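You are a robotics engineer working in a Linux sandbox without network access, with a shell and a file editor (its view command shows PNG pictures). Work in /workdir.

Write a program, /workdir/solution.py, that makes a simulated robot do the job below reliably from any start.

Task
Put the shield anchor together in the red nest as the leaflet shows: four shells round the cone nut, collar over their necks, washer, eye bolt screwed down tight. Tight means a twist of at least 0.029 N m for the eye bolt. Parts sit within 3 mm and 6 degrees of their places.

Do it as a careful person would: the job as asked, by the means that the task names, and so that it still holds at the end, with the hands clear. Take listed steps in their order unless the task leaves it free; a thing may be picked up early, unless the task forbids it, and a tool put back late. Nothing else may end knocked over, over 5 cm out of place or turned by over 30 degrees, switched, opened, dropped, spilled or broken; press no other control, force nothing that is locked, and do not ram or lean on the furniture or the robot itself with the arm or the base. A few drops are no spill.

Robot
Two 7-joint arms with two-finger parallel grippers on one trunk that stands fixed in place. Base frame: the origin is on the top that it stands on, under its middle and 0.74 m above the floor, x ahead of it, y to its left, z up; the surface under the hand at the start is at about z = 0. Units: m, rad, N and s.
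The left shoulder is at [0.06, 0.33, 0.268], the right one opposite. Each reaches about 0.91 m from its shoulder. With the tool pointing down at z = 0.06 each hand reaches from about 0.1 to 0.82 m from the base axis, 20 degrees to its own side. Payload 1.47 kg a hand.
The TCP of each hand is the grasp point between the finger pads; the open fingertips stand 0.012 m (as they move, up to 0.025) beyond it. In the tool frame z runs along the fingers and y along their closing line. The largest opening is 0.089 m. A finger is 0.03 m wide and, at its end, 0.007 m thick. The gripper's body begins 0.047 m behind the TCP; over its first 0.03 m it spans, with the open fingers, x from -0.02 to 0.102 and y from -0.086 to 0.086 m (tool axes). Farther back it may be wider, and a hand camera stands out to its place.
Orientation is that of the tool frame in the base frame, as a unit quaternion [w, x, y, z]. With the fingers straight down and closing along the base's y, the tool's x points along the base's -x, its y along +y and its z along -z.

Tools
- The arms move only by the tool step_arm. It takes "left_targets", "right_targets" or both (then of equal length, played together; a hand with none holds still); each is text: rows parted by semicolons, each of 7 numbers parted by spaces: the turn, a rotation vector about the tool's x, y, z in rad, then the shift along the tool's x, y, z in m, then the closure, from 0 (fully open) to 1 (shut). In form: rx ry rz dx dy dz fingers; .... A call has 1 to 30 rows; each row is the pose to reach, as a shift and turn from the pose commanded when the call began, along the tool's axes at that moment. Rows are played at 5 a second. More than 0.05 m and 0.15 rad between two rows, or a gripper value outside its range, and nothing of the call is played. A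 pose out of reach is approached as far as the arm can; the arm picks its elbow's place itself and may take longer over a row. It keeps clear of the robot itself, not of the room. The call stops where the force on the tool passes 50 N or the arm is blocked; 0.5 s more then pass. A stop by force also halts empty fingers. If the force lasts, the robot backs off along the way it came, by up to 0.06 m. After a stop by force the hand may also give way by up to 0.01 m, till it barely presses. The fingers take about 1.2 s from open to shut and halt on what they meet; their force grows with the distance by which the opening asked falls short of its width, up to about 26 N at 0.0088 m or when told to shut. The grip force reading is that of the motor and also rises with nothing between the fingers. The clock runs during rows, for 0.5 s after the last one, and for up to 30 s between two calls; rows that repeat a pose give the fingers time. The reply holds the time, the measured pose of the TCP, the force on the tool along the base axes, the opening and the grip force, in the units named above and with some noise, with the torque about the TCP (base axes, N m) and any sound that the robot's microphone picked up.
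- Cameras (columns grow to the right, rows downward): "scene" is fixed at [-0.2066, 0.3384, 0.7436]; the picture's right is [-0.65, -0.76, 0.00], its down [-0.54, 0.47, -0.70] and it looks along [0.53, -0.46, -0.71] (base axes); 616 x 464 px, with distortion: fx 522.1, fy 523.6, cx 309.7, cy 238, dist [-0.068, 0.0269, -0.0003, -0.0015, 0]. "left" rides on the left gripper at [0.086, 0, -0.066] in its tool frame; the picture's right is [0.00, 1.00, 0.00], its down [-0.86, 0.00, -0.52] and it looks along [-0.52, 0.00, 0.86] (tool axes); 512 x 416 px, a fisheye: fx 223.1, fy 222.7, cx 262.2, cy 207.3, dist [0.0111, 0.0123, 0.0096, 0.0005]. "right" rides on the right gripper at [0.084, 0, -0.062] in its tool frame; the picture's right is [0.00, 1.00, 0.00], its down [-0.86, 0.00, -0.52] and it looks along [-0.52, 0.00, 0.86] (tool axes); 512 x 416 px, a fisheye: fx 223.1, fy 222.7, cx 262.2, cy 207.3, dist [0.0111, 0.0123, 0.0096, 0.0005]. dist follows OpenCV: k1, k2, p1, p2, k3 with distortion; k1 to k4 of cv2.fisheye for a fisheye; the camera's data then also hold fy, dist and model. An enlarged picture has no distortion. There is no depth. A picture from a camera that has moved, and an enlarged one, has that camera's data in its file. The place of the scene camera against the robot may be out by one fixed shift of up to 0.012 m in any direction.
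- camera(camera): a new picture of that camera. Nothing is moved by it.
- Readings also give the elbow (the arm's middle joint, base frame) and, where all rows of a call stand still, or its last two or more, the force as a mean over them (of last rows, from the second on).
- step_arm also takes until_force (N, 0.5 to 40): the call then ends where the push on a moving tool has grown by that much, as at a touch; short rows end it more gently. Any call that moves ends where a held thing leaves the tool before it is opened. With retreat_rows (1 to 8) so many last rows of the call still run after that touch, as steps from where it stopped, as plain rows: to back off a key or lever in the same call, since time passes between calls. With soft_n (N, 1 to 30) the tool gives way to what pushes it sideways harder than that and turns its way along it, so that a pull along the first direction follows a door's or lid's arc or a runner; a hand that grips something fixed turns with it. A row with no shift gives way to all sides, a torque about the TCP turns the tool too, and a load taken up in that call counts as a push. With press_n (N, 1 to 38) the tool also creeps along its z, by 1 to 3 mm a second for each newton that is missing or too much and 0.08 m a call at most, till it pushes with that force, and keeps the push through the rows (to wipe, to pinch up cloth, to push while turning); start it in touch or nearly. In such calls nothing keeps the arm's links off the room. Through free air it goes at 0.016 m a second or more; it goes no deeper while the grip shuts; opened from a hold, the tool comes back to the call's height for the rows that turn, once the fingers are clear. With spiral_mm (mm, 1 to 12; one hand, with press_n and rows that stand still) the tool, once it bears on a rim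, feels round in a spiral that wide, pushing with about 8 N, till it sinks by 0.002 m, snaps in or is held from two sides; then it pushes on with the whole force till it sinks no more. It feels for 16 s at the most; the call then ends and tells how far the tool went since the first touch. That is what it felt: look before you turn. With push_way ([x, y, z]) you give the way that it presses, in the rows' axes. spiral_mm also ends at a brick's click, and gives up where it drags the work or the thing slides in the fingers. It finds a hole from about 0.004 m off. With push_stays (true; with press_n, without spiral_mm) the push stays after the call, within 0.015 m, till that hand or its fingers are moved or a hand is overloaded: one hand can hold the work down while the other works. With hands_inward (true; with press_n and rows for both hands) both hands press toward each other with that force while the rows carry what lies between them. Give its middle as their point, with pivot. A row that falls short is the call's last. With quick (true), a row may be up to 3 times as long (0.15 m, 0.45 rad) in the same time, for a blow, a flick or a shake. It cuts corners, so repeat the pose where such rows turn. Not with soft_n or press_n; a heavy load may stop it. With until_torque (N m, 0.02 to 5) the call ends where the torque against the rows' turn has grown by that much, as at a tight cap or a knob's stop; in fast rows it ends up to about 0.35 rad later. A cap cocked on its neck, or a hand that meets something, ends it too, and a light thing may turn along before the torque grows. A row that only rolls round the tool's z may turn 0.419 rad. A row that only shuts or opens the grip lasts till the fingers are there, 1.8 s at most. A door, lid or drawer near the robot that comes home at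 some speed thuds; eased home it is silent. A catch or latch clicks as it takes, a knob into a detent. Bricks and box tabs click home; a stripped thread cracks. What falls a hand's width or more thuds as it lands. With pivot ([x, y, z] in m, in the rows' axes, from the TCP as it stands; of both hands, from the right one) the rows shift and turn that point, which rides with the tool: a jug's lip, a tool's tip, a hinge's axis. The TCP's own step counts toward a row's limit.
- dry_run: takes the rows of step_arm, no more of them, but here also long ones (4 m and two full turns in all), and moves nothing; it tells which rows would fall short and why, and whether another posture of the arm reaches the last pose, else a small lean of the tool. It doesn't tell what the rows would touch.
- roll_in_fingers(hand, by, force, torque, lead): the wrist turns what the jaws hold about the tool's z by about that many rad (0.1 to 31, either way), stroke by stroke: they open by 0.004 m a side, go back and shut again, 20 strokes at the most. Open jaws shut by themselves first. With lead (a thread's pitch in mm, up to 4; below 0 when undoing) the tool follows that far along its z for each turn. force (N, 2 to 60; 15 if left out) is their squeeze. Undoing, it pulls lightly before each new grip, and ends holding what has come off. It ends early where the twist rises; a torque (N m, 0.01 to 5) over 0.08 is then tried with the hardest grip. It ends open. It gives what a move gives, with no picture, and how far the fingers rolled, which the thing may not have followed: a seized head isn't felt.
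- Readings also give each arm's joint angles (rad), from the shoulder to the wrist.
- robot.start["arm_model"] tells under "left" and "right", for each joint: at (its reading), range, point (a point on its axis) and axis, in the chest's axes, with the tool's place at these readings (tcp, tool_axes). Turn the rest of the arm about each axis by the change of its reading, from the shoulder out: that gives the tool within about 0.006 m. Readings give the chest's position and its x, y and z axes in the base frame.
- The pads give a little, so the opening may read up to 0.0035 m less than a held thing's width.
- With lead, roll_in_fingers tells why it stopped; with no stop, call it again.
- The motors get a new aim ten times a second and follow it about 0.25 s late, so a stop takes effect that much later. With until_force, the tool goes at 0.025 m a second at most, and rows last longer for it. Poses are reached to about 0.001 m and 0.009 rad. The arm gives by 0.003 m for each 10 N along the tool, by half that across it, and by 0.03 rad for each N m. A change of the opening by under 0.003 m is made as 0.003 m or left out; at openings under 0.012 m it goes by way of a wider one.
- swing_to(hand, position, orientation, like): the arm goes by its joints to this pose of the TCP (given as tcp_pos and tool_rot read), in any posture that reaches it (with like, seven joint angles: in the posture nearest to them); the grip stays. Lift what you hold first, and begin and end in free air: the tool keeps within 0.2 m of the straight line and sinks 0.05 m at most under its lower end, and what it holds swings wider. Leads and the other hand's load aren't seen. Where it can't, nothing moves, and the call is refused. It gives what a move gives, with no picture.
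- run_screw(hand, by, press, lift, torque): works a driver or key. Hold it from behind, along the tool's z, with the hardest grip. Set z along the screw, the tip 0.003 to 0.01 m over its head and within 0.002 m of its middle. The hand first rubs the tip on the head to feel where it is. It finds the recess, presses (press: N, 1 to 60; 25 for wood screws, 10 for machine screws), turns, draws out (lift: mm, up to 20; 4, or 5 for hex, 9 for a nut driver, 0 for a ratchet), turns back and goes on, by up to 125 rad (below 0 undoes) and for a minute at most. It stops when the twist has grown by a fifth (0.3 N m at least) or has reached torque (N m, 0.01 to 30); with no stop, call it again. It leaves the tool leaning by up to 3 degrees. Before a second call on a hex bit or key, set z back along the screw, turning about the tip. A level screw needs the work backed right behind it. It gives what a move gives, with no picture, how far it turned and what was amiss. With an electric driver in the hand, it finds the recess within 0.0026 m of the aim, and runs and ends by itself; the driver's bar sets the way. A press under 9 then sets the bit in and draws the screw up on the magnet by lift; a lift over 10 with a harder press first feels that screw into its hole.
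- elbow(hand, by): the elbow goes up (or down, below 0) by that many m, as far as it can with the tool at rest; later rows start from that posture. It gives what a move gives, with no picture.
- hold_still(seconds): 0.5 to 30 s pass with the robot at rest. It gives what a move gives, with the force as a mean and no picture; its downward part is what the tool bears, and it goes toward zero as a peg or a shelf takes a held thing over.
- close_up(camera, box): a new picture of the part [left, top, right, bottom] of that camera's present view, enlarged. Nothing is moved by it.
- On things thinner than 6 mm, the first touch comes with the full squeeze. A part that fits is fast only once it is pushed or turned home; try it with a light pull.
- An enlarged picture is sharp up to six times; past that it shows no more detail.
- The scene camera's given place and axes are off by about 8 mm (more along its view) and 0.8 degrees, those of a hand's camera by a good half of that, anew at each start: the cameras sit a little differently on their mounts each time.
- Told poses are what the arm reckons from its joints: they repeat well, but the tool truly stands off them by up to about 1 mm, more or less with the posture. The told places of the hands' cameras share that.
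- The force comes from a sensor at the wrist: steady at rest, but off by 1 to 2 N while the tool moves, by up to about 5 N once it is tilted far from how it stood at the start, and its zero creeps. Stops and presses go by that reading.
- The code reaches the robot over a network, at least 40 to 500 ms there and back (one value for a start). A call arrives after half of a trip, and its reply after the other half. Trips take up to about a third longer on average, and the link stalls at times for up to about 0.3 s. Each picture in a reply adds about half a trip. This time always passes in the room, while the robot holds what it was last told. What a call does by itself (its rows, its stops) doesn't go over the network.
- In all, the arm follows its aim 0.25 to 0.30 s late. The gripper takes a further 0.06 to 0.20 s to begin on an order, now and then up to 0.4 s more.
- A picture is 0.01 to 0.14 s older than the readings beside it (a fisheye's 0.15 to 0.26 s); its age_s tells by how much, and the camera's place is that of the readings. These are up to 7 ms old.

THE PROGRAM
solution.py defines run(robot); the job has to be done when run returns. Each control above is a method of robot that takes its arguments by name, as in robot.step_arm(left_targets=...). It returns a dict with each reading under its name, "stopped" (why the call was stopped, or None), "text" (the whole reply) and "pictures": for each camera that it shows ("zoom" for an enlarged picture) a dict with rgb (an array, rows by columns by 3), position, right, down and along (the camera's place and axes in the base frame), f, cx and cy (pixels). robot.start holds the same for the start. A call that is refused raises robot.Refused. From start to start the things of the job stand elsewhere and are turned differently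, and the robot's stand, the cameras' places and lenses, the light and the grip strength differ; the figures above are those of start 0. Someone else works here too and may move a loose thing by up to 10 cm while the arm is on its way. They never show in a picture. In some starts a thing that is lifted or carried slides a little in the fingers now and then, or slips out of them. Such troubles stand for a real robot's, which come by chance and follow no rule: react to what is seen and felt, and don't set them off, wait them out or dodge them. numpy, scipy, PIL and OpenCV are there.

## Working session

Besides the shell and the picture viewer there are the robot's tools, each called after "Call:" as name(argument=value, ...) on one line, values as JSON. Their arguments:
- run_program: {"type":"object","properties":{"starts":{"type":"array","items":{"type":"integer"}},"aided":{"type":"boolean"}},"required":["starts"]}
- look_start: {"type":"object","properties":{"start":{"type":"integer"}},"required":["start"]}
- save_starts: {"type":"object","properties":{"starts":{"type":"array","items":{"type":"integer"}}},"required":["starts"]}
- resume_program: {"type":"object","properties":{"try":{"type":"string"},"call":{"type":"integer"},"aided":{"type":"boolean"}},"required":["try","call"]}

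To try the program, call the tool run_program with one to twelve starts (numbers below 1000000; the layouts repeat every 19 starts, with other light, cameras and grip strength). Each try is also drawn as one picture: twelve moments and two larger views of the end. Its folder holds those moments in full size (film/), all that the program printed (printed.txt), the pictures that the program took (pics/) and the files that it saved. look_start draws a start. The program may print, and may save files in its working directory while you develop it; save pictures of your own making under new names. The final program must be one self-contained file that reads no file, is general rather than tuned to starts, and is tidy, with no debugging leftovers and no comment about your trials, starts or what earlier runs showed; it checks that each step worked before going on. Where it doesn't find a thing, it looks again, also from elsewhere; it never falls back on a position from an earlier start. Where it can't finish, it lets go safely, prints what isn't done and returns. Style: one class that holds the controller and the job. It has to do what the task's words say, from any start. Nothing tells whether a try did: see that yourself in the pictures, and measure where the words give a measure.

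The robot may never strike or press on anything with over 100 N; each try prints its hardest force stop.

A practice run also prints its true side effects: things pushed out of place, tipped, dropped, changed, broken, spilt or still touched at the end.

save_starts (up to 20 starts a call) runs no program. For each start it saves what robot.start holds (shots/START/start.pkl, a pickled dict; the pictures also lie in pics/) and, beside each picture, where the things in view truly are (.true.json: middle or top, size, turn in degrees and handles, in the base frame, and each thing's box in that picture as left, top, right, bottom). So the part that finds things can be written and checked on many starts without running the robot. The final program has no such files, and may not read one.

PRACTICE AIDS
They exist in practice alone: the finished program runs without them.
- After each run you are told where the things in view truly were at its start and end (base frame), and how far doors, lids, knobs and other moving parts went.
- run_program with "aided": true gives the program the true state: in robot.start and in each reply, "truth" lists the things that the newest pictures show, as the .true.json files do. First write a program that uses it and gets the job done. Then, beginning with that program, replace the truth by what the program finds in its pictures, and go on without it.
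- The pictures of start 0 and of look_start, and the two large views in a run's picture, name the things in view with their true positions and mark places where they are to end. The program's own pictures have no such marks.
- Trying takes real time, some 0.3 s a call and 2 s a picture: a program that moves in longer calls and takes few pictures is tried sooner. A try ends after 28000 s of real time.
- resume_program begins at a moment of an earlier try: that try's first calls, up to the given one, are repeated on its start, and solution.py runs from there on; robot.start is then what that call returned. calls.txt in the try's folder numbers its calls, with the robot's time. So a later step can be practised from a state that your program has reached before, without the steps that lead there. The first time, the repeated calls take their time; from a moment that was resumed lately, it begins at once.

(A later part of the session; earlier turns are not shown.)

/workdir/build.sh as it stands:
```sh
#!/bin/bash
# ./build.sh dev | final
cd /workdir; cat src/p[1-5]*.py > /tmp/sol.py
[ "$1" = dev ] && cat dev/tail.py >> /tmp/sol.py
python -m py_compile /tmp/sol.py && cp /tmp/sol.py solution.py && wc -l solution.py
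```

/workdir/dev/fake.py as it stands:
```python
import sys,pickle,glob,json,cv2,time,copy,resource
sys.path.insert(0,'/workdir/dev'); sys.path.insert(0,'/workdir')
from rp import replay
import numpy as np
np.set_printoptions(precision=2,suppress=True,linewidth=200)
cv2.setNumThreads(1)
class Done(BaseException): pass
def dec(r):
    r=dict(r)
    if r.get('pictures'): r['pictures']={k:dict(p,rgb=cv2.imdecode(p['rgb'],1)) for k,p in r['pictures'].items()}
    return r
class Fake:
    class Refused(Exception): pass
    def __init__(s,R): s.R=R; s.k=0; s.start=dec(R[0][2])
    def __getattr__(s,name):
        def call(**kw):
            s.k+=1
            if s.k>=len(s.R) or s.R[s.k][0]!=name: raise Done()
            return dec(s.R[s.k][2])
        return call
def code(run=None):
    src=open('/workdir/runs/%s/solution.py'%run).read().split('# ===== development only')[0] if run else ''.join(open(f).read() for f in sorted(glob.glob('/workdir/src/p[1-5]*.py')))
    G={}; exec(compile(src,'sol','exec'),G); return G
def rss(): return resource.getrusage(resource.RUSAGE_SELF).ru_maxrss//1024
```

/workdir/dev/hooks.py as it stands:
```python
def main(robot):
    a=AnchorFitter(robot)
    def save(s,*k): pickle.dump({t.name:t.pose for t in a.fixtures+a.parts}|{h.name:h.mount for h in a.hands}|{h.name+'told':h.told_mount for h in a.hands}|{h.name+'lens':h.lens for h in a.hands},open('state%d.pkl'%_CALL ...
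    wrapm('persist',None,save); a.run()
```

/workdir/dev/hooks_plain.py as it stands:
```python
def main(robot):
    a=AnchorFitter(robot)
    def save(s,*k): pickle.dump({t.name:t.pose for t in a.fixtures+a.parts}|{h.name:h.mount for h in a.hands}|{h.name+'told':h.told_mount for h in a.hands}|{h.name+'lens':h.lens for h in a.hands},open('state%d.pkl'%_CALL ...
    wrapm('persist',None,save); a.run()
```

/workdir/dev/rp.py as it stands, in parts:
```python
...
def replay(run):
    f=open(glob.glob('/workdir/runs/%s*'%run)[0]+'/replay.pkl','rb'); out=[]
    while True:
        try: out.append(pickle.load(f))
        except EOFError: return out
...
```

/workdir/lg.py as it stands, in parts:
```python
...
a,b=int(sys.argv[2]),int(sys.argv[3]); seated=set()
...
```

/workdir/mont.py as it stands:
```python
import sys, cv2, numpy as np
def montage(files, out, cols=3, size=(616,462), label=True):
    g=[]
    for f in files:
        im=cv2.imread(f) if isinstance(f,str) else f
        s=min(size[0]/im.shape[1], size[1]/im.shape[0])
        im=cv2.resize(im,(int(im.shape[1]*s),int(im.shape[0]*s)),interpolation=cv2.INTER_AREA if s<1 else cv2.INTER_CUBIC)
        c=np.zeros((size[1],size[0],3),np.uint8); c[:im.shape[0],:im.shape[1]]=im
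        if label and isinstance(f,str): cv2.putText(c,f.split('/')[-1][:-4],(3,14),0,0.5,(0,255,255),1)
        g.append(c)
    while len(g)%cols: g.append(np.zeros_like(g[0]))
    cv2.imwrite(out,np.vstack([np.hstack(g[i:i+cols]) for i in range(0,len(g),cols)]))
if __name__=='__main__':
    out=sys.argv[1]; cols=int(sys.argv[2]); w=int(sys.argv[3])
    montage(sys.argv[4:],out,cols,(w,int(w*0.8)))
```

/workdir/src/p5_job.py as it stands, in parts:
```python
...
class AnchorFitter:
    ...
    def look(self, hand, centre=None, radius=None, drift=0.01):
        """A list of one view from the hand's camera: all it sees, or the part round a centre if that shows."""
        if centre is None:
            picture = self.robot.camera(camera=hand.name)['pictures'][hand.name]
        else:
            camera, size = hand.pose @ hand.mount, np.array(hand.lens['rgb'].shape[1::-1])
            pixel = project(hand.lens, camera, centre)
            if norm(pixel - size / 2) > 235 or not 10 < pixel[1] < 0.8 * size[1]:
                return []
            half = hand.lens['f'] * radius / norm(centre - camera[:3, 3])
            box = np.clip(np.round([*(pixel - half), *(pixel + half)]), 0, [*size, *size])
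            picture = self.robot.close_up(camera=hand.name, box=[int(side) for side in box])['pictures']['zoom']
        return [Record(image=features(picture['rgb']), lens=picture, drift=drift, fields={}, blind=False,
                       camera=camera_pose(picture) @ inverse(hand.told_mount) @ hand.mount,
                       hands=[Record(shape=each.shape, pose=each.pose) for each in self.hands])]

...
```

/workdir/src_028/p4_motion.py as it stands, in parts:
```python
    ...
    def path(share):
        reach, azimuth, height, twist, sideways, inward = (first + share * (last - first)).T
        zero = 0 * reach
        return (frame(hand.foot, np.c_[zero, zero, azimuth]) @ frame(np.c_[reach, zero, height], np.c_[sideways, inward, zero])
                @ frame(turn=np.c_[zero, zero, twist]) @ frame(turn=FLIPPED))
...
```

View /workdir/v/a.png

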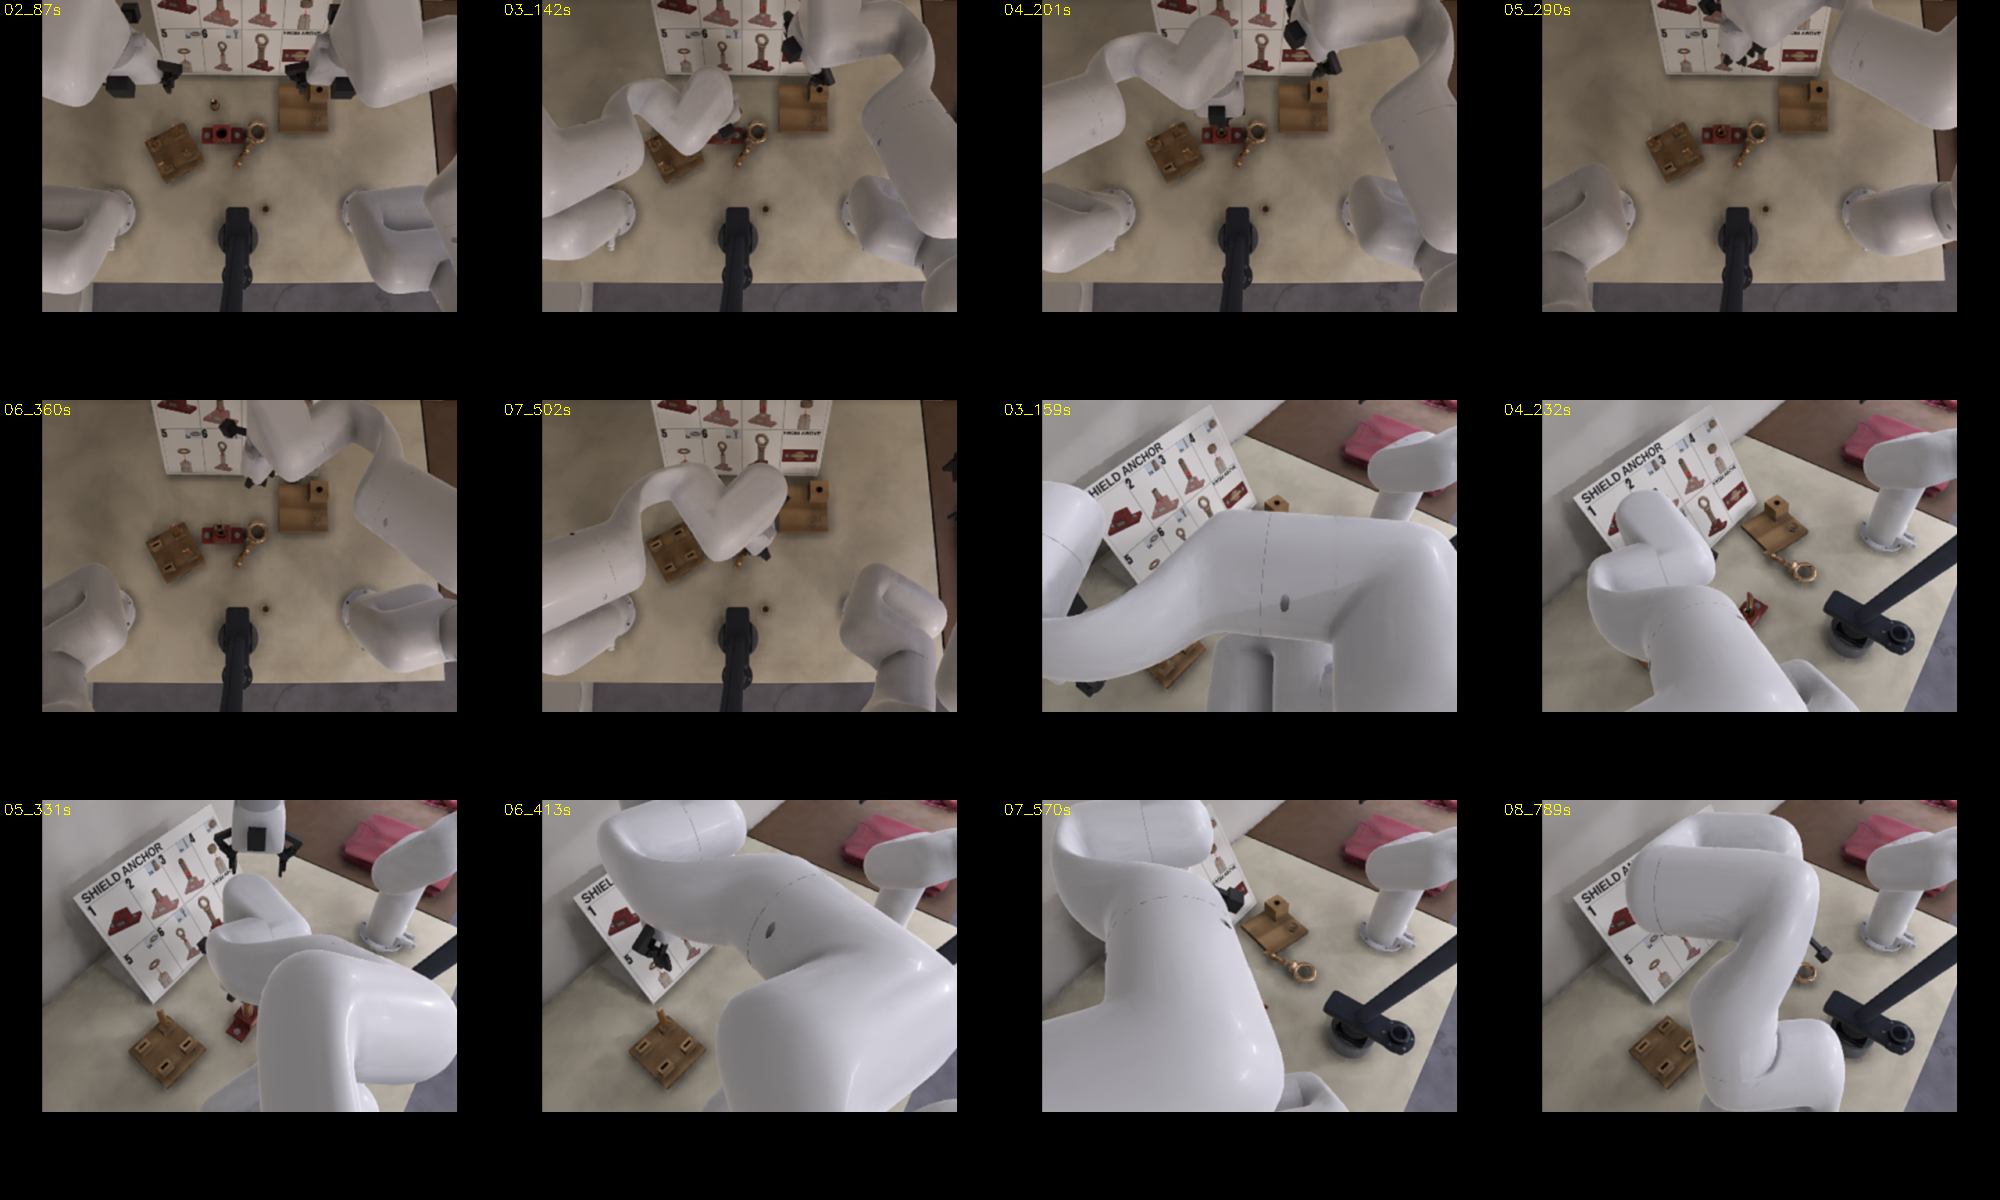

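```bash
cd /workdir && cp dev/hooks_plain.py dev/hooks.py && ./build.sh dev
```

```text
1819 solution.py
```

Call:
run_program(starts=[107,111,102,100,101,103,112,113,114,115,116,117], aided=false)

```text
start 107: the program ran to its end; ended at 923 s after 501 calls; force stops 0; side effects: none; picture: runs/029_start107/film.png
truly, at the start (base frame, m): cone nut middle [0.348, 0.066, 0.018], turned -33.0 degrees; shield shell middle [0.174, 0.181, 0.06], turned -151.0 degrees; shield shell middle [0.204, 0.125, 0.06], turned -151.0 degrees; shield shell middle [0.234, 0.214, 0.06], turned -151.0 degrees; shield shell middle [0.264, 0.158, 0.06], turned -151.0 degrees; shield collar middle [0.072, -0.069, 0.006], turned 122.0 degrees; thick washer middle [0.304, -0.206, 0.025], turned -90.0 degrees; eye bolt middle [0.237, -0.026, 0.018], turned 58.0 degrees; shield anchor leaflet middle [0.533, -0.008, 0.133], turned -90.0 degrees; eye bolt holder middle [0.341, -0.172, 0.029], turned -90.0 degrees; shell holder middle [0.219, 0.169, 0.019], turned -61.0 degrees
truly, at the end (base frame, m): cone nut middle [0.265, 0.045, 0.03], turned 128.0 degrees; shield shell middle [0.275, 0.045, 0.063], turned -1.0 degrees; shield shell middle [0.265, 0.035, 0.063], turned -91.0 degrees; shield shell middle [0.256, 0.045, 0.063], turned 178.0 degrees; shield shell middle [0.265, 0.054, 0.063], turned 91.0 degrees; shield collar middle [0.265, 0.045, 0.105], turned -62.0 degrees; thick washer middle [0.265, 0.045, 0.112], turned 6.0 degrees; eye bolt middle [0.265, 0.045, 0.107], turned 84.0 degrees; eye bolt holder middle [0.341, -0.172, 0.029], turned -90.0 degrees; shell holder middle [0.22, 0.169, 0.019], turned -61.0 degrees; folded red t-shirt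 middle [0.209, -0.742, 0.029], turned -89.0 degrees
The shield anchor is together and its eye bolt is tight.
t=923 real=1798 cpu=125

start 111: the program ran to its end; ended at 731 s after 626 calls; force stops 0; side effects: shield collar is still touched; picture: runs/029_start111/film.png
truly, at the start (base frame, m): cone nut middle [0.34, -0.053, 0.018], turned 89.0 degrees; shield shell middle [0.284, 0.294, 0.06], turned 174.0 degrees; shield shell middle [0.278, 0.23, 0.06], turned 174.0 degrees; shield shell middle [0.352, 0.287, 0.06], turned 174.0 degrees; shield shell middle [0.346, 0.223, 0.06], turned 174.0 degrees; shield collar middle [0.126, 0.176, 0.006], turned 63.0 degrees; thick washer middle [0.267, -0.194, 0.025], turned -107.0 degrees; eye bolt middle [0.212, -0.085, 0.018], turned -87.0 degrees; shield anchor leaflet middle [0.511, -0.023, 0.133], turned -92.0 degrees; shell holder middle [0.315, 0.258, 0.019], turned -96.0 degrees; eye bolt holder middle [0.311, -0.172, 0.029], turned -107.0 degrees
truly, at the end (base frame, m): cone nut middle [0.215, 0.095, 0.03], turned 47.0 degrees; shield shell middle [0.215, 0.086, 0.063], turned -88.0 degrees; shield shell middle [0.205, 0.095, 0.063], turned 179.0 degrees; shield shell middle [0.215, 0.105, 0.063], turned 90.0 degrees; shield shell middle [0.225, 0.096, 0.063], turned 4.0 degrees; shield collar middle [0.116, 0.16, 0.124], turned 64.0 degrees; thick washer middle [0.267, -0.194, 0.025], turned -107.0 degrees; eye bolt middle [0.212, -0.085, 0.018], turned -87.0 degrees; shell holder middle [0.314, 0.259, 0.019], turned -96.0 degrees; eye bolt holder middle [0.311, -0.172, 0.029], turned -107.0 degrees; shield anchor leaflet middle [0.511, -0.023, 0.133], turned -92.0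 degrees
Trying again, since the shell 4 slipped out of the left hand.
Trying again, since the shell 4 slipped out of the left hand.
Trying again, since the right hand fell short of its goal.
Trying again, since the right hand fell short of its goal.
Trying again, since the right hand fell short of its goal.
Trying again, since the right hand fell short of its goal.
Trying again, since the right hand fell short of its goal.
Trying again, since the right hand fell short of its goal.
Trying again, since the right hand fell short of its goal.
Trying again, since the right hand fell short of its goal.
Trying again, since the right hand fell short of its goal.
Trying again, since the right hand fell short of its goal.
Trying again, since the right hand fell short of its goal.
Stopped, since the collar gives trouble again and again. Not done: put in the collar, put in the washer, put in the eye bolt, screw the eye bolt down tight
The hands are not clear, since the right hand fell short of its goal.
t=731 real=1351 cpu=163

start 102: the program ran to its end; ended at 1116 s after 634 calls; force stops 0; side effects: none; picture: runs/029_start102/film.png
truly, at the start (base frame, m): cone nut middle [0.243, -0.196, 0.018], turned -142.0 degrees; shield shell middle [0.322, 0.309, 0.06], turned -156.0 degrees; shield shell middle [0.348, 0.251, 0.06], turned -156.0 degrees; shield shell middle [0.384, 0.337, 0.06], turned -156.0 degrees; shield shell middle [0.41, 0.279, 0.06], turned -156.0 degrees; shield collar middle [0.153, 0.185, 0.006], turned -103.0 degrees; thick washer middle [0.255, -0.054, 0.025], turned -103.0 degrees; eye bolt middle [0.173, 0.026, 0.018], turned 32.0 degrees; shell holder middle [0.366, 0.294, 0.019], turned -66.0 degrees; shield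 anchor leaflet middle [0.541, -0.119, 0.133], turned -79.0 degrees; eye bolt holder middle [0.298, -0.028, 0.029], turned -103.0 degrees
truly, at the end (base frame, m): shield shell middle [0.325, 0.095, 0.063], turned -1.0 degrees; shield shell middle [0.315, 0.086, 0.063], turned -93.0 degrees; shield shell middle [0.306, 0.097, 0.063], turned 174.0 degrees; shield shell middle [0.316, 0.105, 0.063], turned 83.0 degrees; shield collar middle [0.316, 0.096, 0.105], turned 7.0 degrees; thick washer middle [0.315, 0.096, 0.112], turned 68.0 degrees; eye bolt middle [0.315, 0.095, 0.107], turned 86.0 degrees; shell holder middle [0.365, 0.294, 0.019], turned -66.0 degrees; folded red t-shirt middle [0.259, -0.692, 0.029], turned -89.0 degrees; folded red t-shirt middle [0.266, -0.689, 0.009], turned -91.0 degrees; shield anchor leaflet middle [0.541, -0.119, 0.133], turned -79.0 degrees
Trying again, since the right hand fell short of its goal.
Trying again, since the right hand fell short of its goal.
Trying again, since the right hand fell short of its goal.
The shield anchor is together and its eye bolt is tight.
t=1116 real=2148 cpu=185

start 100: the program ran to its end; ended at 1936 s after 1114 calls; force stops 0; side effects: none; picture: runs/029_start100/film.png
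truly, at the start (base frame, m): cone nut middle [0.322, -0.385, 0.011], turned 117.0 degrees; shield shell middle [0.359, 0.106, 0.06], turned -170.0 degrees; shield shell middle [0.369, 0.042, 0.06], turned -170.0 degrees; shield shell middle [0.426, 0.117, 0.06], turned -170.0 degrees; shield shell middle [0.436, 0.054, 0.06], turned -170.0 degrees; shield collar middle [0.236, 0.07, 0.006], turned -127.0 degrees; thick washer middle [0.315, -0.261, 0.025], turned -107.0 degrees; eye bolt middle [0.299, -0.145, 0.018], turned 175.0 degrees; shell holder middle [0.397, 0.08, 0.019], turned -80.0 degrees; shield anchor leaflet middle [0.611, 0.003, 0.133], turned -93.0 degrees; eye bolt holder middle [0.359, -0.239, 0.029], turned -107.0 degrees
truly, at the end (base frame, m): cone nut middle [0.315, -0.005, 0.03], turned 152.0 degrees; shield shell middle [0.305, -0.004, 0.063], turned 173.0 degrees; shield shell middle [0.315, 0.005, 0.063], turned 91.0 degrees; shield shell middle [0.324, -0.006, 0.063], turned -6.0 degrees; shield shell middle [0.313, -0.014, 0.063], turned -103.0 degrees; shield collar middle [0.315, -0.005, 0.105], turned 30.0 degrees; thick washer middle [0.315, -0.005, 0.112], turned -134.0 degrees; eye bolt middle [0.315, -0.005, 0.107], turned -105.0 degrees; eye bolt holder middle [0.359, -0.239, 0.029], turned -107.0 degrees
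Trying again, since the collar does not go in.
Trying again, since the washer does not sit right.
Trying again, since the seams between the shells are not to be seen.
Trying again, since the seams between the shells are not to be seen.
Trying again, since the anchor does not come square to the nest.
Trying again, since the anchor does not come square to the nest.
Trying again, since the seams between the shells are not to be seen.
Trying again, since the seams between the shells are not to be seen.
Trying again, since the seams between the shells are not to be seen.
Trying again, since the seams between the shells are not to be seen.
The shield anchor is together and its eye bolt is tight.
t=1936 real=4003 cpu=246

start 101: the program ran to its end; ended at 2709 s after 1275 calls; force stops 0; side effects: none; picture: runs/029_start101/film.png
truly, at the start (base frame, m): cone nut middle [0.306, 0.013, 0.018], turned -175.0 degrees; shield shell middle [0.158, 0.21, 0.06], turned -169.0 degrees; shield shell middle [0.17, 0.147, 0.06], turned -169.0 degrees; shield shell middle [0.225, 0.223, 0.06], turned -169.0 degrees; shield shell middle [0.237, 0.16, 0.06], turned -169.0 degrees; shield collar middle [0.249, -0.029, 0.006], turned 50.0 degrees; thick washer middle [0.367, -0.177, 0.025], turned -77.0 degrees; eye bolt middle [0.251, -0.105, 0.018], turned 49.0 degrees; shield anchor leaflet middle [0.594, -0.017, 0.133], turned -88.0 degrees; eye bolt holder middle [0.394, -0.136, 0.029], turned -77.0 degrees; shell holder middle [0.197, 0.185, 0.019], turned -79.0 degrees
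truly, at the end (base frame, m): shield shell middle [0.315, 0.086, 0.063], turned -90.0 degrees; shield shell middle [0.306, 0.095, 0.063], turned -179.0 degrees; shield shell middle [0.315, 0.105, 0.063], turned 88.0 degrees; shield shell middle [0.325, 0.095, 0.063], turned 2.0 degrees; shield collar middle [0.316, 0.095, 0.105], turned -155.0 degrees; thick washer middle [0.245, -0.232, 0.014], turned 24.0 degrees; eye bolt middle [0.251, -0.105, 0.018], turned 49.0 degrees; shell holder middle [0.198, 0.182, 0.019], turned -78.0 degrees; folded red t-shirt middle [0.259, -0.692, 0.029], turned -89.0 degrees; folded red t-shirt middle [0.266, -0.689, 0.009], turned -91.0 degrees; eye bolt holder middle [0.394, -0.136, 0.029], turned -77.0 degrees
Trying again, since the shell 1 does not sit right.
Trying again, since the shell 4 slipped out of the left hand.
Trying again, since the washer slipped out of the right hand.
Trying again, since no hand has a clear way there.
Trying again, since no hand has a clear way there.
Trying again, since the washer is not where it was.
Trying again, since no hand has a clear way there.
Trying again, since the washer is not where it was.
Trying again, since the washer is not where it was.
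Trying again, since no hand has a clear way there.
Trying again, since the washer is not where it was.
Trying again, since no hand has a clear way there.
Trying again, since no hand has a clear way there.
Stopped, since the washer gives trouble again and again. Not done: put in the washer, put in the eye bolt, screw the eye bolt down tight
t=2708 real=4318 cpu=810

start 103: the program ran to its end; ended at 1162 s after 654 calls; force stops 0; side effects: none; picture: runs/029_start103/film.png
truly, at the start (base frame, m): cone nut middle [0.198, 0.144, 0.018], turned 37.0 degrees; shield shell middle [0.35, 0.264, 0.06], turned -145.0 degrees; shield shell middle [0.386, 0.212, 0.06], turned -145.0 degrees; shield shell middle [0.406, 0.303, 0.06], turned -145.0 degrees; shield shell middle [0.442, 0.25, 0.06], turned -145.0 degrees; shield collar middle [0.261, 0.078, 0.006], turned -137.0 degrees; thick washer middle [0.232, -0.169, 0.025], turned -65.0 degrees; eye bolt middle [0.378, 0.061, 0.018], turned -35.0 degrees; shield anchor leaflet middle [0.602, 0.042, 0.133], turned -89.0 degrees; shell holder middle [0.396, 0.257, 0.019], turned -55.0 degrees; eye bolt holder middle [0.251, -0.123, 0.029], turned -65.0 degrees
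truly, at the end (base frame, m): cone nut middle [0.315, 0.095, 0.03], turned 42.0 degrees; shield shell middle [0.325, 0.095, 0.063], turned 0.0 degrees; shield shell middle [0.315, 0.085, 0.063], turned -91.0 degrees; shield shell middle [0.306, 0.095, 0.063], turned -180.0 degrees; shield shell middle [0.315, 0.104, 0.063], turned 89.0 degrees; shield collar middle [0.315, 0.095, 0.105], turned 132.0 degrees; thick washer middle [0.314, 0.095, 0.112], turned 145.0 degrees; eye bolt middle [0.315, 0.095, 0.107], turned 90.0 degrees; shell holder middle [0.395, 0.257, 0.019], turned -56.0 degrees; folded red t-shirt middle [0.259, -0.692, 0.029], turned -89.0 degrees; eye bolt holder middle [0.251, -0.123, 0.029], turned -65.0 degrees; folded red t-shirt middle [0.266, -0.689, 0.009], turned -91.0 degrees
Trying again, since the shell 4 slipped out of the left hand.
Trying again, since the washer does not sit right.
Trying again, since the washer does not sit right.
The shield anchor is together and its eye bolt is tight.
t=1162 real=2302 cpu=231

start 112: the program ran to its end; ended at 1206 s after 670 calls; force stops 0; side effects: none; picture: runs/029_start112/film.png
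truly, at the start (base frame, m): cone nut middle [0.161, 0.097, 0.018], turned 160.0 degrees; shield shell middle [0.294, 0.364, 0.06], turned -166.0 degrees; shield shell middle [0.31, 0.302, 0.06], turned -166.0 degrees; shield shell middle [0.36, 0.38, 0.06], turned -166.0 degrees; shield shell middle [0.376, 0.318, 0.06], turned -166.0 degrees; shield collar middle [0.083, 0.016, 0.006], turned 13.0 degrees; thick washer middle [0.245, -0.053, 0.025], turned -81.0 degrees; eye bolt middle [0.351, -0.103, 0.018], turned 101.0 degrees; shield anchor leaflet middle [0.553, -0.009, 0.133], turned -87.0 degrees; eye bolt holder middle [0.275, -0.014, 0.029], turned -81.0 degrees; shell holder middle [0.335, 0.341, 0.019], turned -76.0 degrees
truly, at the end (base frame, m): shield shell middle [0.255, 0.145, 0.063], turned -179.0 degrees; shield shell middle [0.265, 0.154, 0.063], turned 90.0 degrees; shield shell middle [0.274, 0.145, 0.063], turned 0.0 degrees; shield shell middle [0.265, 0.135, 0.063], turned -91.0 degrees; shield collar middle [0.265, 0.145, 0.105], turned 60.0 degrees; thick washer middle [0.265, 0.145, 0.112], turned -110.0 degrees; eye bolt middle [0.265, 0.145, 0.107], turned 83.0 degrees; shell holder middle [0.334, 0.341, 0.019], turned -76.0 degrees; folded red t-shirt middle [0.209, -0.642, 0.029], turned -89.0 degrees; folded red t-shirt middle [0.216, -0.639, 0.009], turned -91.0 degrees
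Trying again, since the collar is not where it was.
Trying again, since no hand has a clear way there.
Trying again, since no hand has a clear way there.
The shield anchor is together and its eye bolt is tight.
t=1205 real=2279 cpu=190

start 113: the program ran to its end; ended at 2622 s after 1274 calls; force stops 0; side effects: none; picture: runs/029_start113/film.png
truly, at the start (base frame, m): cone nut middle [0.177, -0.307, 0.018], turned 158.0 degrees; shield shell middle [0.253, 0.237, 0.06], turned 157.0 degrees; shield shell middle [0.227, 0.178, 0.06], turned 157.0 degrees; shield shell middle [0.315, 0.21, 0.06], turned 157.0 degrees; shield shell middle [0.29, 0.152, 0.06], turned 157.0 degrees; shield collar middle [0.243, -0.19, 0.006], turned -140.0 degrees; thick washer middle [0.089, -0.204, 0.025], turned -71.0 degrees; eye bolt middle [-0.03, -0.148, 0.018], turned -108.0 degrees; shield anchor leaflet middle [0.44, -0.114, 0.133], turned -88.0 degrees; shell holder middle [0.271, 0.194, 0.019], turned -113.0 degrees; eye bolt holder middle [0.112, -0.16, 0.029], turned -71.0 degrees
truly, at the end (base frame, m): shield shell middle [0.174, -0.005, 0.063], turned -2.0 degrees; shield shell middle [0.165, 0.005, 0.063], turned 90.0 degrees; shield shell middle [0.164, -0.014, 0.063], turned -91.0 degrees; shield shell middle [0.155, -0.005, 0.063], turned -179.0 degrees; shield collar middle [0.165, -0.004, 0.105], turned 135.0 degrees; thick washer middle [0.118, 0.166, 0.002], turned -141.0 degrees; eye bolt middle [0.165, -0.005, 0.104], turned 90.0 degrees; shell holder middle [0.271, 0.194, 0.019], turned -113.0 degrees; eye bolt holder middle [0.119, -0.176, 0.029], turned -76.0 degrees; shield anchor leaflet middle [0.44, -0.114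, 0.133], turned -88.0 degrees
Trying again, since the shell 1 does not sit right.
Trying again, since the collar slipped out of the left hand.
Trying again, since the left arm was stopped: stopped in row 12 (left hand): the arm was blocked (forearm on something outside); the commanded pose is now the measured one.
Trying again, since the eye bolt slipped out of the left hand.
Trying again, since the eye bolt is not to be seen.
Trying again, since the eye bolt is not to be seen.
Trying again, since the eye bolt is not to be seen.
Trying again, since the eye bolt is not where it was.
Trying again, since the eye bolt is not where it was.
Trying again, since the eye bolt slipped out of the right hand.
Trying again, since the eye bolt does not come tight.
The shield anchor is together and its eye bolt is tight.
t=2622 real=4782 cpu=577

start 114: the program ran to its end; ended at 2764 s after 1544 calls; force stops 0; side effects: none; picture: runs/029_start114/film.png
truly, at the start (base frame, m): cone nut middle [0.356, 0.028, 0.018], turned 122.0 degrees; shield shell middle [0.215, 0.192, 0.06], turned 153.0 degrees; shield shell middle [0.186, 0.135, 0.06], turned 153.0 degrees; shield shell middle [0.275, 0.161, 0.06], turned 153.0 degrees; shield shell middle [0.246, 0.104, 0.06], turned 153.0 degrees; shield collar middle [0.273, -0.291, 0.006], turned 164.0 degrees; thick washer middle [0.188, -0.175, 0.025], turned -109.0 degrees; eye bolt middle [0.338, -0.046, 0.018], turned -61.0 degrees; shield anchor leaflet middle [0.542, -0.076, 0.133], turned -88.0 degrees; eye bolt holder middle [0.233, -0.155, 0.029], turned -109.0 degrees; shell holder middle [0.23, 0.148, 0.019], turned -117.0 degrees
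truly, at the end (base frame, m): shield shell middle [0.274, -0.004, 0.063], turned 5.0 degrees; shield shell middle [0.256, -0.006, 0.063], turned -176.0 degrees; shield shell middle [0.265, -0.015, 0.063], turned -89.0 degrees; shield shell middle [0.265, 0.004, 0.063], turned 94.0 degrees; shield collar middle [0.265, -0.005, 0.105], turned 150.0 degrees; thick washer middle [0.265, -0.006, 0.112], turned -128.0 degrees; eye bolt middle [0.265, -0.005, 0.107], turned -94.0 degrees; eye bolt holder middle [0.233, -0.155, 0.029], turned -109.0 degrees; shell holder middle [0.236, 0.15, 0.019], turned -129.0 degrees
Trying again, since the shell 1 slipped out of the right hand.
Trying again, since the shell 2 slipped out of the right hand.
Trying again, since the shell 3 slipped out of the right hand.
Trying again, since the fingers did not shut on the shell 3.
Trying again, since the fingers did not shut on the shell 3.
Trying again, since the right arm was stopped: stopped in row 3 (right hand): the held thing left the tool; the commanded pose is now the measured one.
Trying again, since the shell 3 does not go in.
Trying again, since the right arm was stopped: stopped in row 2 (right hand): the held thing left the tool; the commanded pose is now the measured one.
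Trying again, since the collar does not go in.
Trying again, since the collar does not go in.
Trying again, since the collar does not go in.
The shield anchor is together and its eye bolt is tight.
t=2764 real=5594 cpu=997

start 115: the program ran to its end; ended at 953 s after 497 calls; force stops 0; side effects: none; picture: runs/029_start115/film.png
truly, at the start (base frame, m): cone nut middle [0.212, -0.008, 0.018], turned -147.0 degrees; shield shell middle [0.168, 0.205, 0.06], turned -169.0 degrees; shield shell middle [0.18, 0.142, 0.06], turned -169.0 degrees; shield shell middle [0.234, 0.217, 0.06], turned -169.0 degrees; shield shell middle [0.246, 0.155, 0.06], turned -169.0 degrees; shield collar middle [0.23, -0.26, 0.006], turned -143.0 degrees; thick washer middle [0.19, -0.15, 0.025], turned -95.0 degrees; eye bolt middle [0.445, -0.019, 0.018], turned 0.0 degrees; shield anchor leaflet middle [0.597, -0.058, 0.133], turned -90.0 degrees; eye bolt holder middle [0.228, -0.12, 0.029], turned -95.0 degrees; shell holder middle [0.207, 0.18, 0.019], turned -79.0 degrees
truly, at the end (base frame, m): cone nut middle [0.315, -0.005, 0.03], turned 67.0 degrees; shield shell middle [0.325, -0.005, 0.063], turned 0.0 degrees; shield shell middle [0.315, -0.015, 0.063], turned -88.0 degrees; shield shell middle [0.306, -0.005, 0.063], turned -179.0 degrees; shield shell middle [0.316, 0.004, 0.063], turned 86.0 degrees; shield collar middle [0.316, -0.005, 0.105], turned 71.0 degrees; thick washer middle [0.316, -0.005, 0.112], turned 75.0 degrees; eye bolt middle [0.315, -0.005, 0.107], turned 92.0 degrees; shell holder middle [0.207, 0.177, 0.019], turned -78.0 degrees; eye bolt holder middle [0.228, -0.12, 0.029], turned -95.0 degrees
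The shield anchor is together and its eye bolt is tight.
t=953 real=1761 cpu=124

start 116: the program ran to its end; ended at 952 s after 566 calls; force stops 0; side effects: none; picture: runs/029_start116/film.png
truly, at the start (base frame, m): cone nut middle [0.393, 0.089, 0.018], turned -50.0 degrees; shield shell middle [0.269, 0.251, 0.06], turned -166.0 degrees; shield shell middle [0.285, 0.189, 0.06], turned -166.0 degrees; shield shell middle [0.334, 0.268, 0.06], turned -166.0 degrees; shield shell middle [0.35, 0.206, 0.06], turned -166.0 degrees; shield collar middle [0.22, -0.043, 0.006], turned -31.0 degrees; thick washer middle [0.358, -0.139, 0.025], turned -83.0 degrees; eye bolt middle [0.421, -0.2, 0.017], turned -73.0 degrees; eye bolt holder middle [0.39, -0.101, 0.029], turned -83.0 degrees; shell holder middle [0.309, 0.228, 0.019], turned -76.0 degrees; shield anchor leaflet middle [0.618, -0.03, 0.133], turned -91.0 degrees
truly, at the end (base frame, m): cone nut middle [0.315, 0.045, 0.03], turned 109.0 degrees; shield shell middle [0.325, 0.045, 0.063], turned 1.0 degrees; shield shell middle [0.315, 0.035, 0.063], turned -90.0 degrees; shield shell middle [0.306, 0.045, 0.063], turned -179.0 degrees; shield shell middle [0.315, 0.054, 0.063], turned 91.0 degrees; shield collar middle [0.315, 0.045, 0.105], turned 112.0 degrees; thick washer middle [0.315, 0.045, 0.112], turned -38.0 degrees; eye bolt middle [0.315, 0.045, 0.107], turned 82.0 degrees; shell holder middle [0.309, 0.228, 0.019], turned -76.0 degrees; eye bolt holder middle [0.39, -0.101, 0.029], turned -83.0 degrees; folded red t-shirt middle [0.259, -0.742, 0.029], turned -89.0 degrees; folded red t-shirt middle [0.266, -0.739, 0.009], turned -91.0 degrees
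Trying again, since the collar does not go in.
Trying again, since the washer does not sit right.
The shield anchor is together and its eye bolt is tight.
t=952 real=1883 cpu=140

start 117: the program ran to its end; ended at 901 s after 500 calls; force stops 0; side effects: none; picture: runs/029_start117/film.png
truly, at the start (base frame, m): cone nut middle [0.372, 0.006, 0.018], turned 165.0 degrees; shield shell middle [0.355, 0.21, 0.06], turned 178.0 degrees; shield shell middle [0.353, 0.146, 0.06], turned 178.0 degrees; shield shell middle [0.423, 0.208, 0.06], turned 178.0 degrees; shield shell middle [0.421, 0.144, 0.06], turned 178.0 degrees; shield collar middle [0.279, -0.044, 0.006], turned 60.0 degrees; thick washer middle [0.253, -0.226, 0.025], turned -75.0 degrees; eye bolt middle [0.434, -0.203, 0.018], turned 1.0 degrees; shell holder middle [0.388, 0.177, 0.019], turned -92.0 degrees; eye bolt holder middle [0.279, -0.184, 0.029], turned -75.0 degrees; shield anchor leaflet middle [0.611, 0.03, 0.133], turned -92.0 degrees
truly, at the end (base frame, m): cone nut middle [0.315, 0.045, 0.03], turned -55.0 degrees; shield shell middle [0.324, 0.045, 0.063], turned 2.0 degrees; shield shell middle [0.315, 0.035, 0.063], turned -91.0 degrees; shield shell middle [0.305, 0.045, 0.063], turned -179.0 degrees; shield shell middle [0.314, 0.054, 0.063], turned 94.0 degrees; shield collar middle [0.315, 0.044, 0.105], turned -55.0 degrees; thick washer middle [0.315, 0.044, 0.112], turned 74.0 degrees; eye bolt middle [0.315, 0.045, 0.107], turned -93.0 degrees; eye bolt holder middle [0.279, -0.184, 0.029], turned -75.0 degrees; shell holder middle [0.388, 0.177, 0.019], turned -92.0 degrees; folded red t-shirt middle [0.259, -0.742, 0.029],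 turned -89.0 degrees; folded red t-shirt middle [0.266, -0.739, 0.009], turned -91.0 degrees
The shield anchor is together and its eye bolt is tight.
t=901 real=1696 cpu=113
```

```bash
cd /workdir && cat lg.py && cat st.py && cat dev/rp.py && grep -n "SEAMS\|seam \|turned" runs/029_start100/log.txt | cut -c1-110 | head -70
```

```text
import sys,re,glob
# lg.py run from_call to_call : condensed log
a,b=int(sys.argv[2]),int(sys.argv[3]); seated=set()
for l in open(glob.glob('/workdir/runs/%s*'%sys.argv[1])[0]+'/log.txt'):
    m=re.match(r'\s*\d+ #(\d+)\s+(.*)',l)
    if not m or not a<=int(m[1])<=b: continue
    s=re.sub(r'\s+',' ',m[2]).replace('[ ','[')
    if re.match(r'tops|leaflet|nest \[|bolt holder|shell holder|search|SOUND|stop: .*as much as|release \w+ F|RECOVER|survey|INSTALL|plan \w+ .* open 89 polar|seam ',s): continue
    if re.match(r'(cone nut|shell \d|collar|washer|eye bolt) \[',s):
        n=re.match(r'[^\[]*',s)[0].strip()
        if n not in sys.argv[4:]: continue
    if s.startswith('aloft') and float(re.search(r' m(\d\.\d+)',s)[1])<.45: continue
    s=re.sub(r' nest \[.*?/\d+','',s)
    print('#'+m[1],s[:150])
import sys,cv2,glob,numpy as np
# st.py run idx... : stack debug pictures into v/a.png
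d=glob.glob('/workdir/runs/%s*'%sys.argv[1])[0]; tiles=[]
for k in sys.argv[2:]:
    im=cv2.imread(glob.glob('%s/dbg/%03d_*'%(d,int(k)))[0])
    tiles+=[im[r:r+512,c:c+512] for r in range(0,im.shape[0],512) for c in range(0,im.shape[1],512) if im[r:r+512,c:c+512].max()>30]
sys.path.insert(0,'/workdir'); from mont import montage
montage(tiles,'/workdir/v/a.png',min(len(tiles),4 if len(tiles)>6 or len(tiles)==4 else 3),(480,480))
import pickle,glob,cv2,sys
def replay(run):
    f=open(glob.glob('/workdir/runs/%s*'%run)[0]+'/replay.pkl','rb'); out=[]
    while True:
        try: out.append(pickle.load(f))
        except EOFError: return out
if __name__=='__main__':
    R=replay(sys.argv[1])
    for k in map(int,sys.argv[2:]):
        n,kw,r=R[k]; print(k,n,{a:b for a,b in kw.items() if 'targets' not in a},r['text'].replace('\n',' | ')[:900])
198:  958 #548   turned 1170 (2.0,) {} twist 0.0 F [0.5 0.  1.1]
202: 1033 #580   turned 1070 (2.0,) {} twist 0.01 F [ 0.6 -0.3  0.9]
206: 1048 #588   turned 26 () {'press': 12} twist 0.09 F [ 0.3 -0.1  0.7]
207: 1056 #592   turned 26 () {'press': 12} twist 0.08 F [0.6 0.  0.7]
208: 1065 #596   turned 26 () {'press': 12} twist 0.09999999999999999 F [0.5 0.  0.8]
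209: 1066 #598       seam 89.9 1.00
210: 1068 #600       seam 0.2 1.00
211: 1070 #602       seam 15.4 0.58
212: 1070 #602   SEAMS -41.8 [56]
213: 1088 #610   turned 138 () {} twist 0.05 F [0.8 0.2 0.7]
214: 1089 #612       seam 13.1 0.71
215: 1091 #614       seam 59.2 0.95
216: 1093 #616       seam 37.6 1.00
227: 1135 #635   turned 26 () {'press': 12} twist 0.1 F [1.2 0.5 1.2]
228: 1143 #639   turned 26 () {'press': 12} twist 0.17 F [0.9 0.1 0.8]
229: 1151 #643   turned 26 () {'press': 12} twist 0.09999999999999999 F [1.  0.2 0.9]
230: 1153 #645       seam 12.4 0.79
231: 1154 #647       seam 47.8 1.00
232: 1156 #649       seam 56.7 0.98
243: 1194 #667   turned 26 () {'press': 12} twist 0.1 F [ 0.6 -0.4 -0.5]
244: 1202 #671   turned 26 () {'press': 12} twist 0.09999999999999999 F [ 0.9 -0.6 -0.3]
245: 1211 #675   turned 26 () {'press': 12} twist 0.14 F [ 0.6 -0.5 -0.6]
246: 1212 #677       seam 67.8 0.74
247: 1214 #679       seam 62.5 0.96
248: 1216 #681       seam 69.7 1.00
249: 1216 #681   SEAMS 21.6 [61]
250: 1224 #685   turned 21 () {} twist 0.03 F [ 1.1 -0.4 -0.6]
251: 1225 #687       seam 73.3 0.54
252: 1227 #689       seam 44.5 1.00
253: 1228 #691       seam 48.7 1.00
254: 1228 #691   SEAMS 5.5 [62]
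255: 1236 #695   turned 5 () {} twist 0.039999999999999994 F [ 0.8 -0.2 -0.6]
256: 1238 #697       seam 72.4 0.59
257: 1239 #699       seam 40.6 1.00
258: 1241 #701       seam 45.0 0.99
259: 1241 #701   SEAMS 2.0 [63]
260: 1249 #705   turned 1 () {} twist 0.030000000000000002 F [ 0.9 -0.6 -0.6]
261: 1250 #707       seam 72.3 0.44
262: 1252 #709       seam 36.6 1.00
263: 1254 #711       seam 41.8 0.97
264: 1254 #711   SEAMS -3.1 [64]
265: 1272 #719   turned 176 () {} twist 0.009999999999999998 F [ 0.8 -0.2 -0.4]
266: 1273 #721       seam 47.0 1.00
267: 1275 #723       seam 18.2 0.50
268: 1277 #725       seam 62.5 0.86
269: 1277 #725   SEAMS 5.6 [65]
270: 1284 #729   turned 5 () {} twist 0.030000000000000002 F [ 0.7 -0.5 -0.5]
281: 1323 #748   turned 26 () {'press': 12} twist 0.14 F [ 0.7 -0.3 -0.5]
282: 1333 #752   turned 26 () {'press': 12} twist 0.1 F [ 1.  -0.5 -0.4]
283: 1341 #756   turned 26 () {'press': 12} twist 0.12000000000000001 F [ 1.  -0.2 -0.6]
284: 1343 #758       seam 59.9 0.91
285: 1345 #760       seam 20.8 0.60
286: 1347 #762       seam 49.6 0.98
287: 1347 #762   SEAMS 5.0 [68]
288: 1355 #766   turned 94 () {} twist 0.009999999999999998 F [ 0.9 -0.2 -0.8]
289: 1356 #768       seam 71.3 0.66
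290: 1358 #770       seam 45.0 1.00
291: 1360 #772       seam 49.5 1.00
292: 1360 #772   SEAMS 6.8 [69]
293: 1368 #776   turned 6 () {} twist 0.02 F [ 1.3 -0.1 -0.4]
294: 1369 #778       seam 71.6 0.67
295: 1371 #780       seam 40.8 1.00
296: 1372 #782       seam 44.4 0.99
297: 1372 #782   SEAMS 2.3 [70]
298: 1380 #786   turned 2 () {} twist 0.02 F [ 0.9 -0.3 -0.7]
299: 1381 #788       seam 71.6 0.57
300: 1383 #790       seam 36.7 0.99
301: 1385 #792       seam 41.9 0.98
302: 1385 #792   SEAMS -2.1 [71]
303: 1403 #800   turned 177 () {} twist 0.009999999999999998 F [ 0.8 -0.2 -0.6]
```

```bash
cd /workdir && for s in 107 102 103 112 113 114 115 116 117; do echo == $s; grep "SEAMS\|seam " runs/029_start$s/log.txt | awk '{ if ($3=="seam") printf "%s/%s ",$4,$5; else print "->",$4,$5}'; done
```

```text
== 107
45.9/1.00 46.6/1.00 48.0/1.00 -> 1.9 [44]
44.7/1.00 45.8/1.00 44.8/1.00 -> 0.2 [45]
== 102
1.0/1.00 2.7/1.00 5.5/1.00 -> -41.9 [51]
47.4/1.00 49.3/1.00 46.4/1.00 -> 2.7 [52]
46.2/1.00 46.8/1.00 79.6/0.42 -> 4.1 [53]
43.1/1.00 41.6/0.99 66.6/0.32 -> -0.3 [54]
== 103
7.2/1.00 8.2/1.00 7.6/1.00 -> -37.4 [67]
44.4/1.00 45.0/1.00 45.5/1.00 -> -0.1 [68]
== 112
10.0/1.00 8.0/1.00 9.5/1.00 -> -35.9 [54]
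45.9/1.00 46.7/1.00 47.5/1.00 -> 1.7 [55]
45.2/1.00 45.4/1.00 46.9/1.00 -> 0.8 [56]
== 113
10.3/1.00 7.8/1.00 8.1/1.00 -> -36.3 [82]
43.7/1.00 46.0/1.00 46.4/1.00 -> 0.4 [83]
== 114
17.8/1.00 17.4/1.00 6.5/1.00 -> -31.4 [139]
48.0/1.00 47.0/0.99 43.6/1.00 -> 0.9 [140]
== 115
23.5/1.00 24.6/1.00 21.6/1.00 -> -21.8 [43]
46.0/1.00 43.5/1.00 43.4/1.00 -> -0.7 [44]
== 116
83.0/1.00 81.0/1.00 82.0/1.00 -> 37.1 [52]
44.8/1.00 47.0/1.00 47.1/1.00 -> 1.4 [53]
== 117
75.0/1.00 76.7/0.99 76.2/1.00 -> 30.7 [44]
45.4/1.00 45.9/0.99 48.7/0.99 -> 1.4 [45]
44.8/1.00 45.5/1.00 48.3/0.99 -> 0.9 [46]
```

```bash
cd /workdir && python - <<'E'
import sys; sys.path.insert(0,'dev')
from fake import *
from mont import montage
R=replay('029_start100'); S=replay('029_start102')
ims=[dec(R[k][2])['pictures']['zoom']['rgb'][:,:,::-1].copy() for k in (598,600,602,612,614,616,687,689,691)]
ks=[k for k,r in enumerate(S) if r[0]=='close_up'][-7:-4]
print(ks); ims+=[dec(S[k][2])['pictures']['zoom']['rgb'][:,:,::-1].copy() for k in ks]
montage(ims,'v/a.png',6,(330,330))
E
python lg.py 029_start100 380 560 washer collar | cut -c1-170
```

```text
[618, 624, 626]
#381 release right [315. -4.3 109.6] tilt(0.0 -0.0 +1) hd-105 m0.88/121 F [0.6 -0.1 0.7]
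#386 sight washer [317.3 -5.3 111.4] tilt(-0.2 0.1 +1) hd-104 m0.90/334 [40]
#386 TROUBLE in put_in : the washer does not sit right 
#396 sight washer [317.9 -5.8 111.4] tilt(-0.2 -0.4 +1) hd-105 m0.83/237 [41]
#399 plan left cost 0.57 gap 9.3 elbow 323 fold 2.50 wrist 0.80 open 45 top polar [423.4 -52.5 133.1 22.7 -0. -0. ]
#401 locate washer [318.7 -4.9 111.4] tilt(-0.3 -0.2 +1) hd-104 m0.88/115 [42]
#402 plan left cost 0.55 gap 8.3 elbow 300 fold 2.36 wrist 0.80 open 45 top polar [423.2 -52.3 133. 23.7 -0. -0. ]
#408 locate washer [318.3 -4.7 111.4] tilt(-0.2 0.2 +1) hd-105 m0.89/116 [43]
#415 took washer top left w27.7
#416 plan left cost 0.17 gap 30.0 elbow 300 fold 2.37 wrist 0.80 open 0 polar [421.2 -52.8 131.2 82.9 -0. -0. ]
#422 sight washer [314.1 -5. 138.3] tilt(0.0 0.2 +1) hd-46 m0.90/110 slid [-1.3 -0.9 1.8 -0.3 -0.1 -0.7] [44]
#426 release left [315.8 -3.1 110.2] tilt(-0.1 -0.1 +1) hd-45 m0.90/110 F [0.4 -0.6 0.5]
#431 sight washer [316.4 -2.8 111.2] tilt(-0.6 -0.5 +1) hd-45 m0.85/308 [45]
#435 plan right cost 2.12 gap 3.0 elbow 385 fold 2.88 wrist 0.43 open 30 side polar [292.9 35.4 40.6 50.4 -0. -0. ]
#438 locate eye bolt [298.8 -138.1 17.8] tilt(4.2 85.3 +0) hd86 m0.74/186 [46]
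#439 plan right cost 1.85 gap 3.2 elbow 383 fold 2.88 wrist 0.43 open 30 side polar [293.4 35.9 40.8 50.2 -0. -0. ]
#445 locate eye bolt [299.2 -138.1 17.8] tilt(4.5 85.0 +0) hd86 m0.75/177 [47]
#449 touched; to go [-0.2 0.5 -2. ] tcp z 38.8
#455 took eye bolt side right w15.1
#456 plan right cost 0.90 gap 30.0 elbow 403 fold 2.77 wrist 0.87 open 0 polar [364.1 15.6 200. 96.2 89.5 9.6]
#458 plan left cost 0.37 gap 30.0 elbow 328 fold 2.47 wrist 1.06 open 27 top polar [523.1 -55.1 279.9 -88.3 -2.1 -8.7]
#463 locate eye bolt [362.7 -109. 221.7] tilt(-5.1 5.8 +1) hd-147 m0.78/324 [48]
#464 plan left cost 0.61 gap 30.0 elbow 288 fold 1.86 wrist 1.10 open 27 top polar [525.1 -55.5 282.1 -91.6 0.9 -7.7]
#472 locate eye bolt [362.7 -108.9 221.4] tilt(-3.8 6.9 +1) hd-147 m0.83/304 [49]
#477 release right [362.6 -108.9 221.4] tilt(-3.8 6.9 +1) hd-147 m0.69/0 F [1.6 -2.6 4.4]
#479 took eye bolt top left w12.2
#483 plan left cost 0.17 gap 30.0 elbow 316 fold 2.32 wrist 0.96 open 0 polar [420.4 -52.7 186.5 67.6 -0. -0. ]
#491 sight eye bolt [318.5 -0.4 216.5] tilt(-3.2 -0.8 +1) hd16 m0.82/395 slid [2.4 1.3 1. -0. -3.1 0.6] [50]
#496 release left [314.5 -4.5 127.3] tilt(-0.1 -0.2 +1) hd15 m0.82/395 F [0.6 0.8 1.3]
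#502 sight eye bolt [314.5 -4.2 127. ] tilt(-0.1 0.2 +1) hd14 m0.84/396 [51]
#506 plan right cost 0.22 gap 30.0 elbow 314 fold 2.49 wrist 0.95 open 75 polar [413.4 52. 186. -37.9 -0. 0. ]
#511 sight eye bolt [313.5 -5.2 127.1] tilt(0.4 0.1 +1) hd14 m0.80/357 [52]
#511 GAP 11.63
#516 sight eye bolt [313.8 -5.3 127.4] tilt(0.1 -0.1 +1) hd14 m0.85/317 [53]
#516 GAP 11.84
#548 turned 1170 (2.0,) {} twist 0.0 F [0.5 0. 1.1]
#552 sight eye bolt [314.1 -5.4 120.9] tilt(0.1 0.5 +1) hd104 m0.83/329 [54]
#552 GAP 5.44
```

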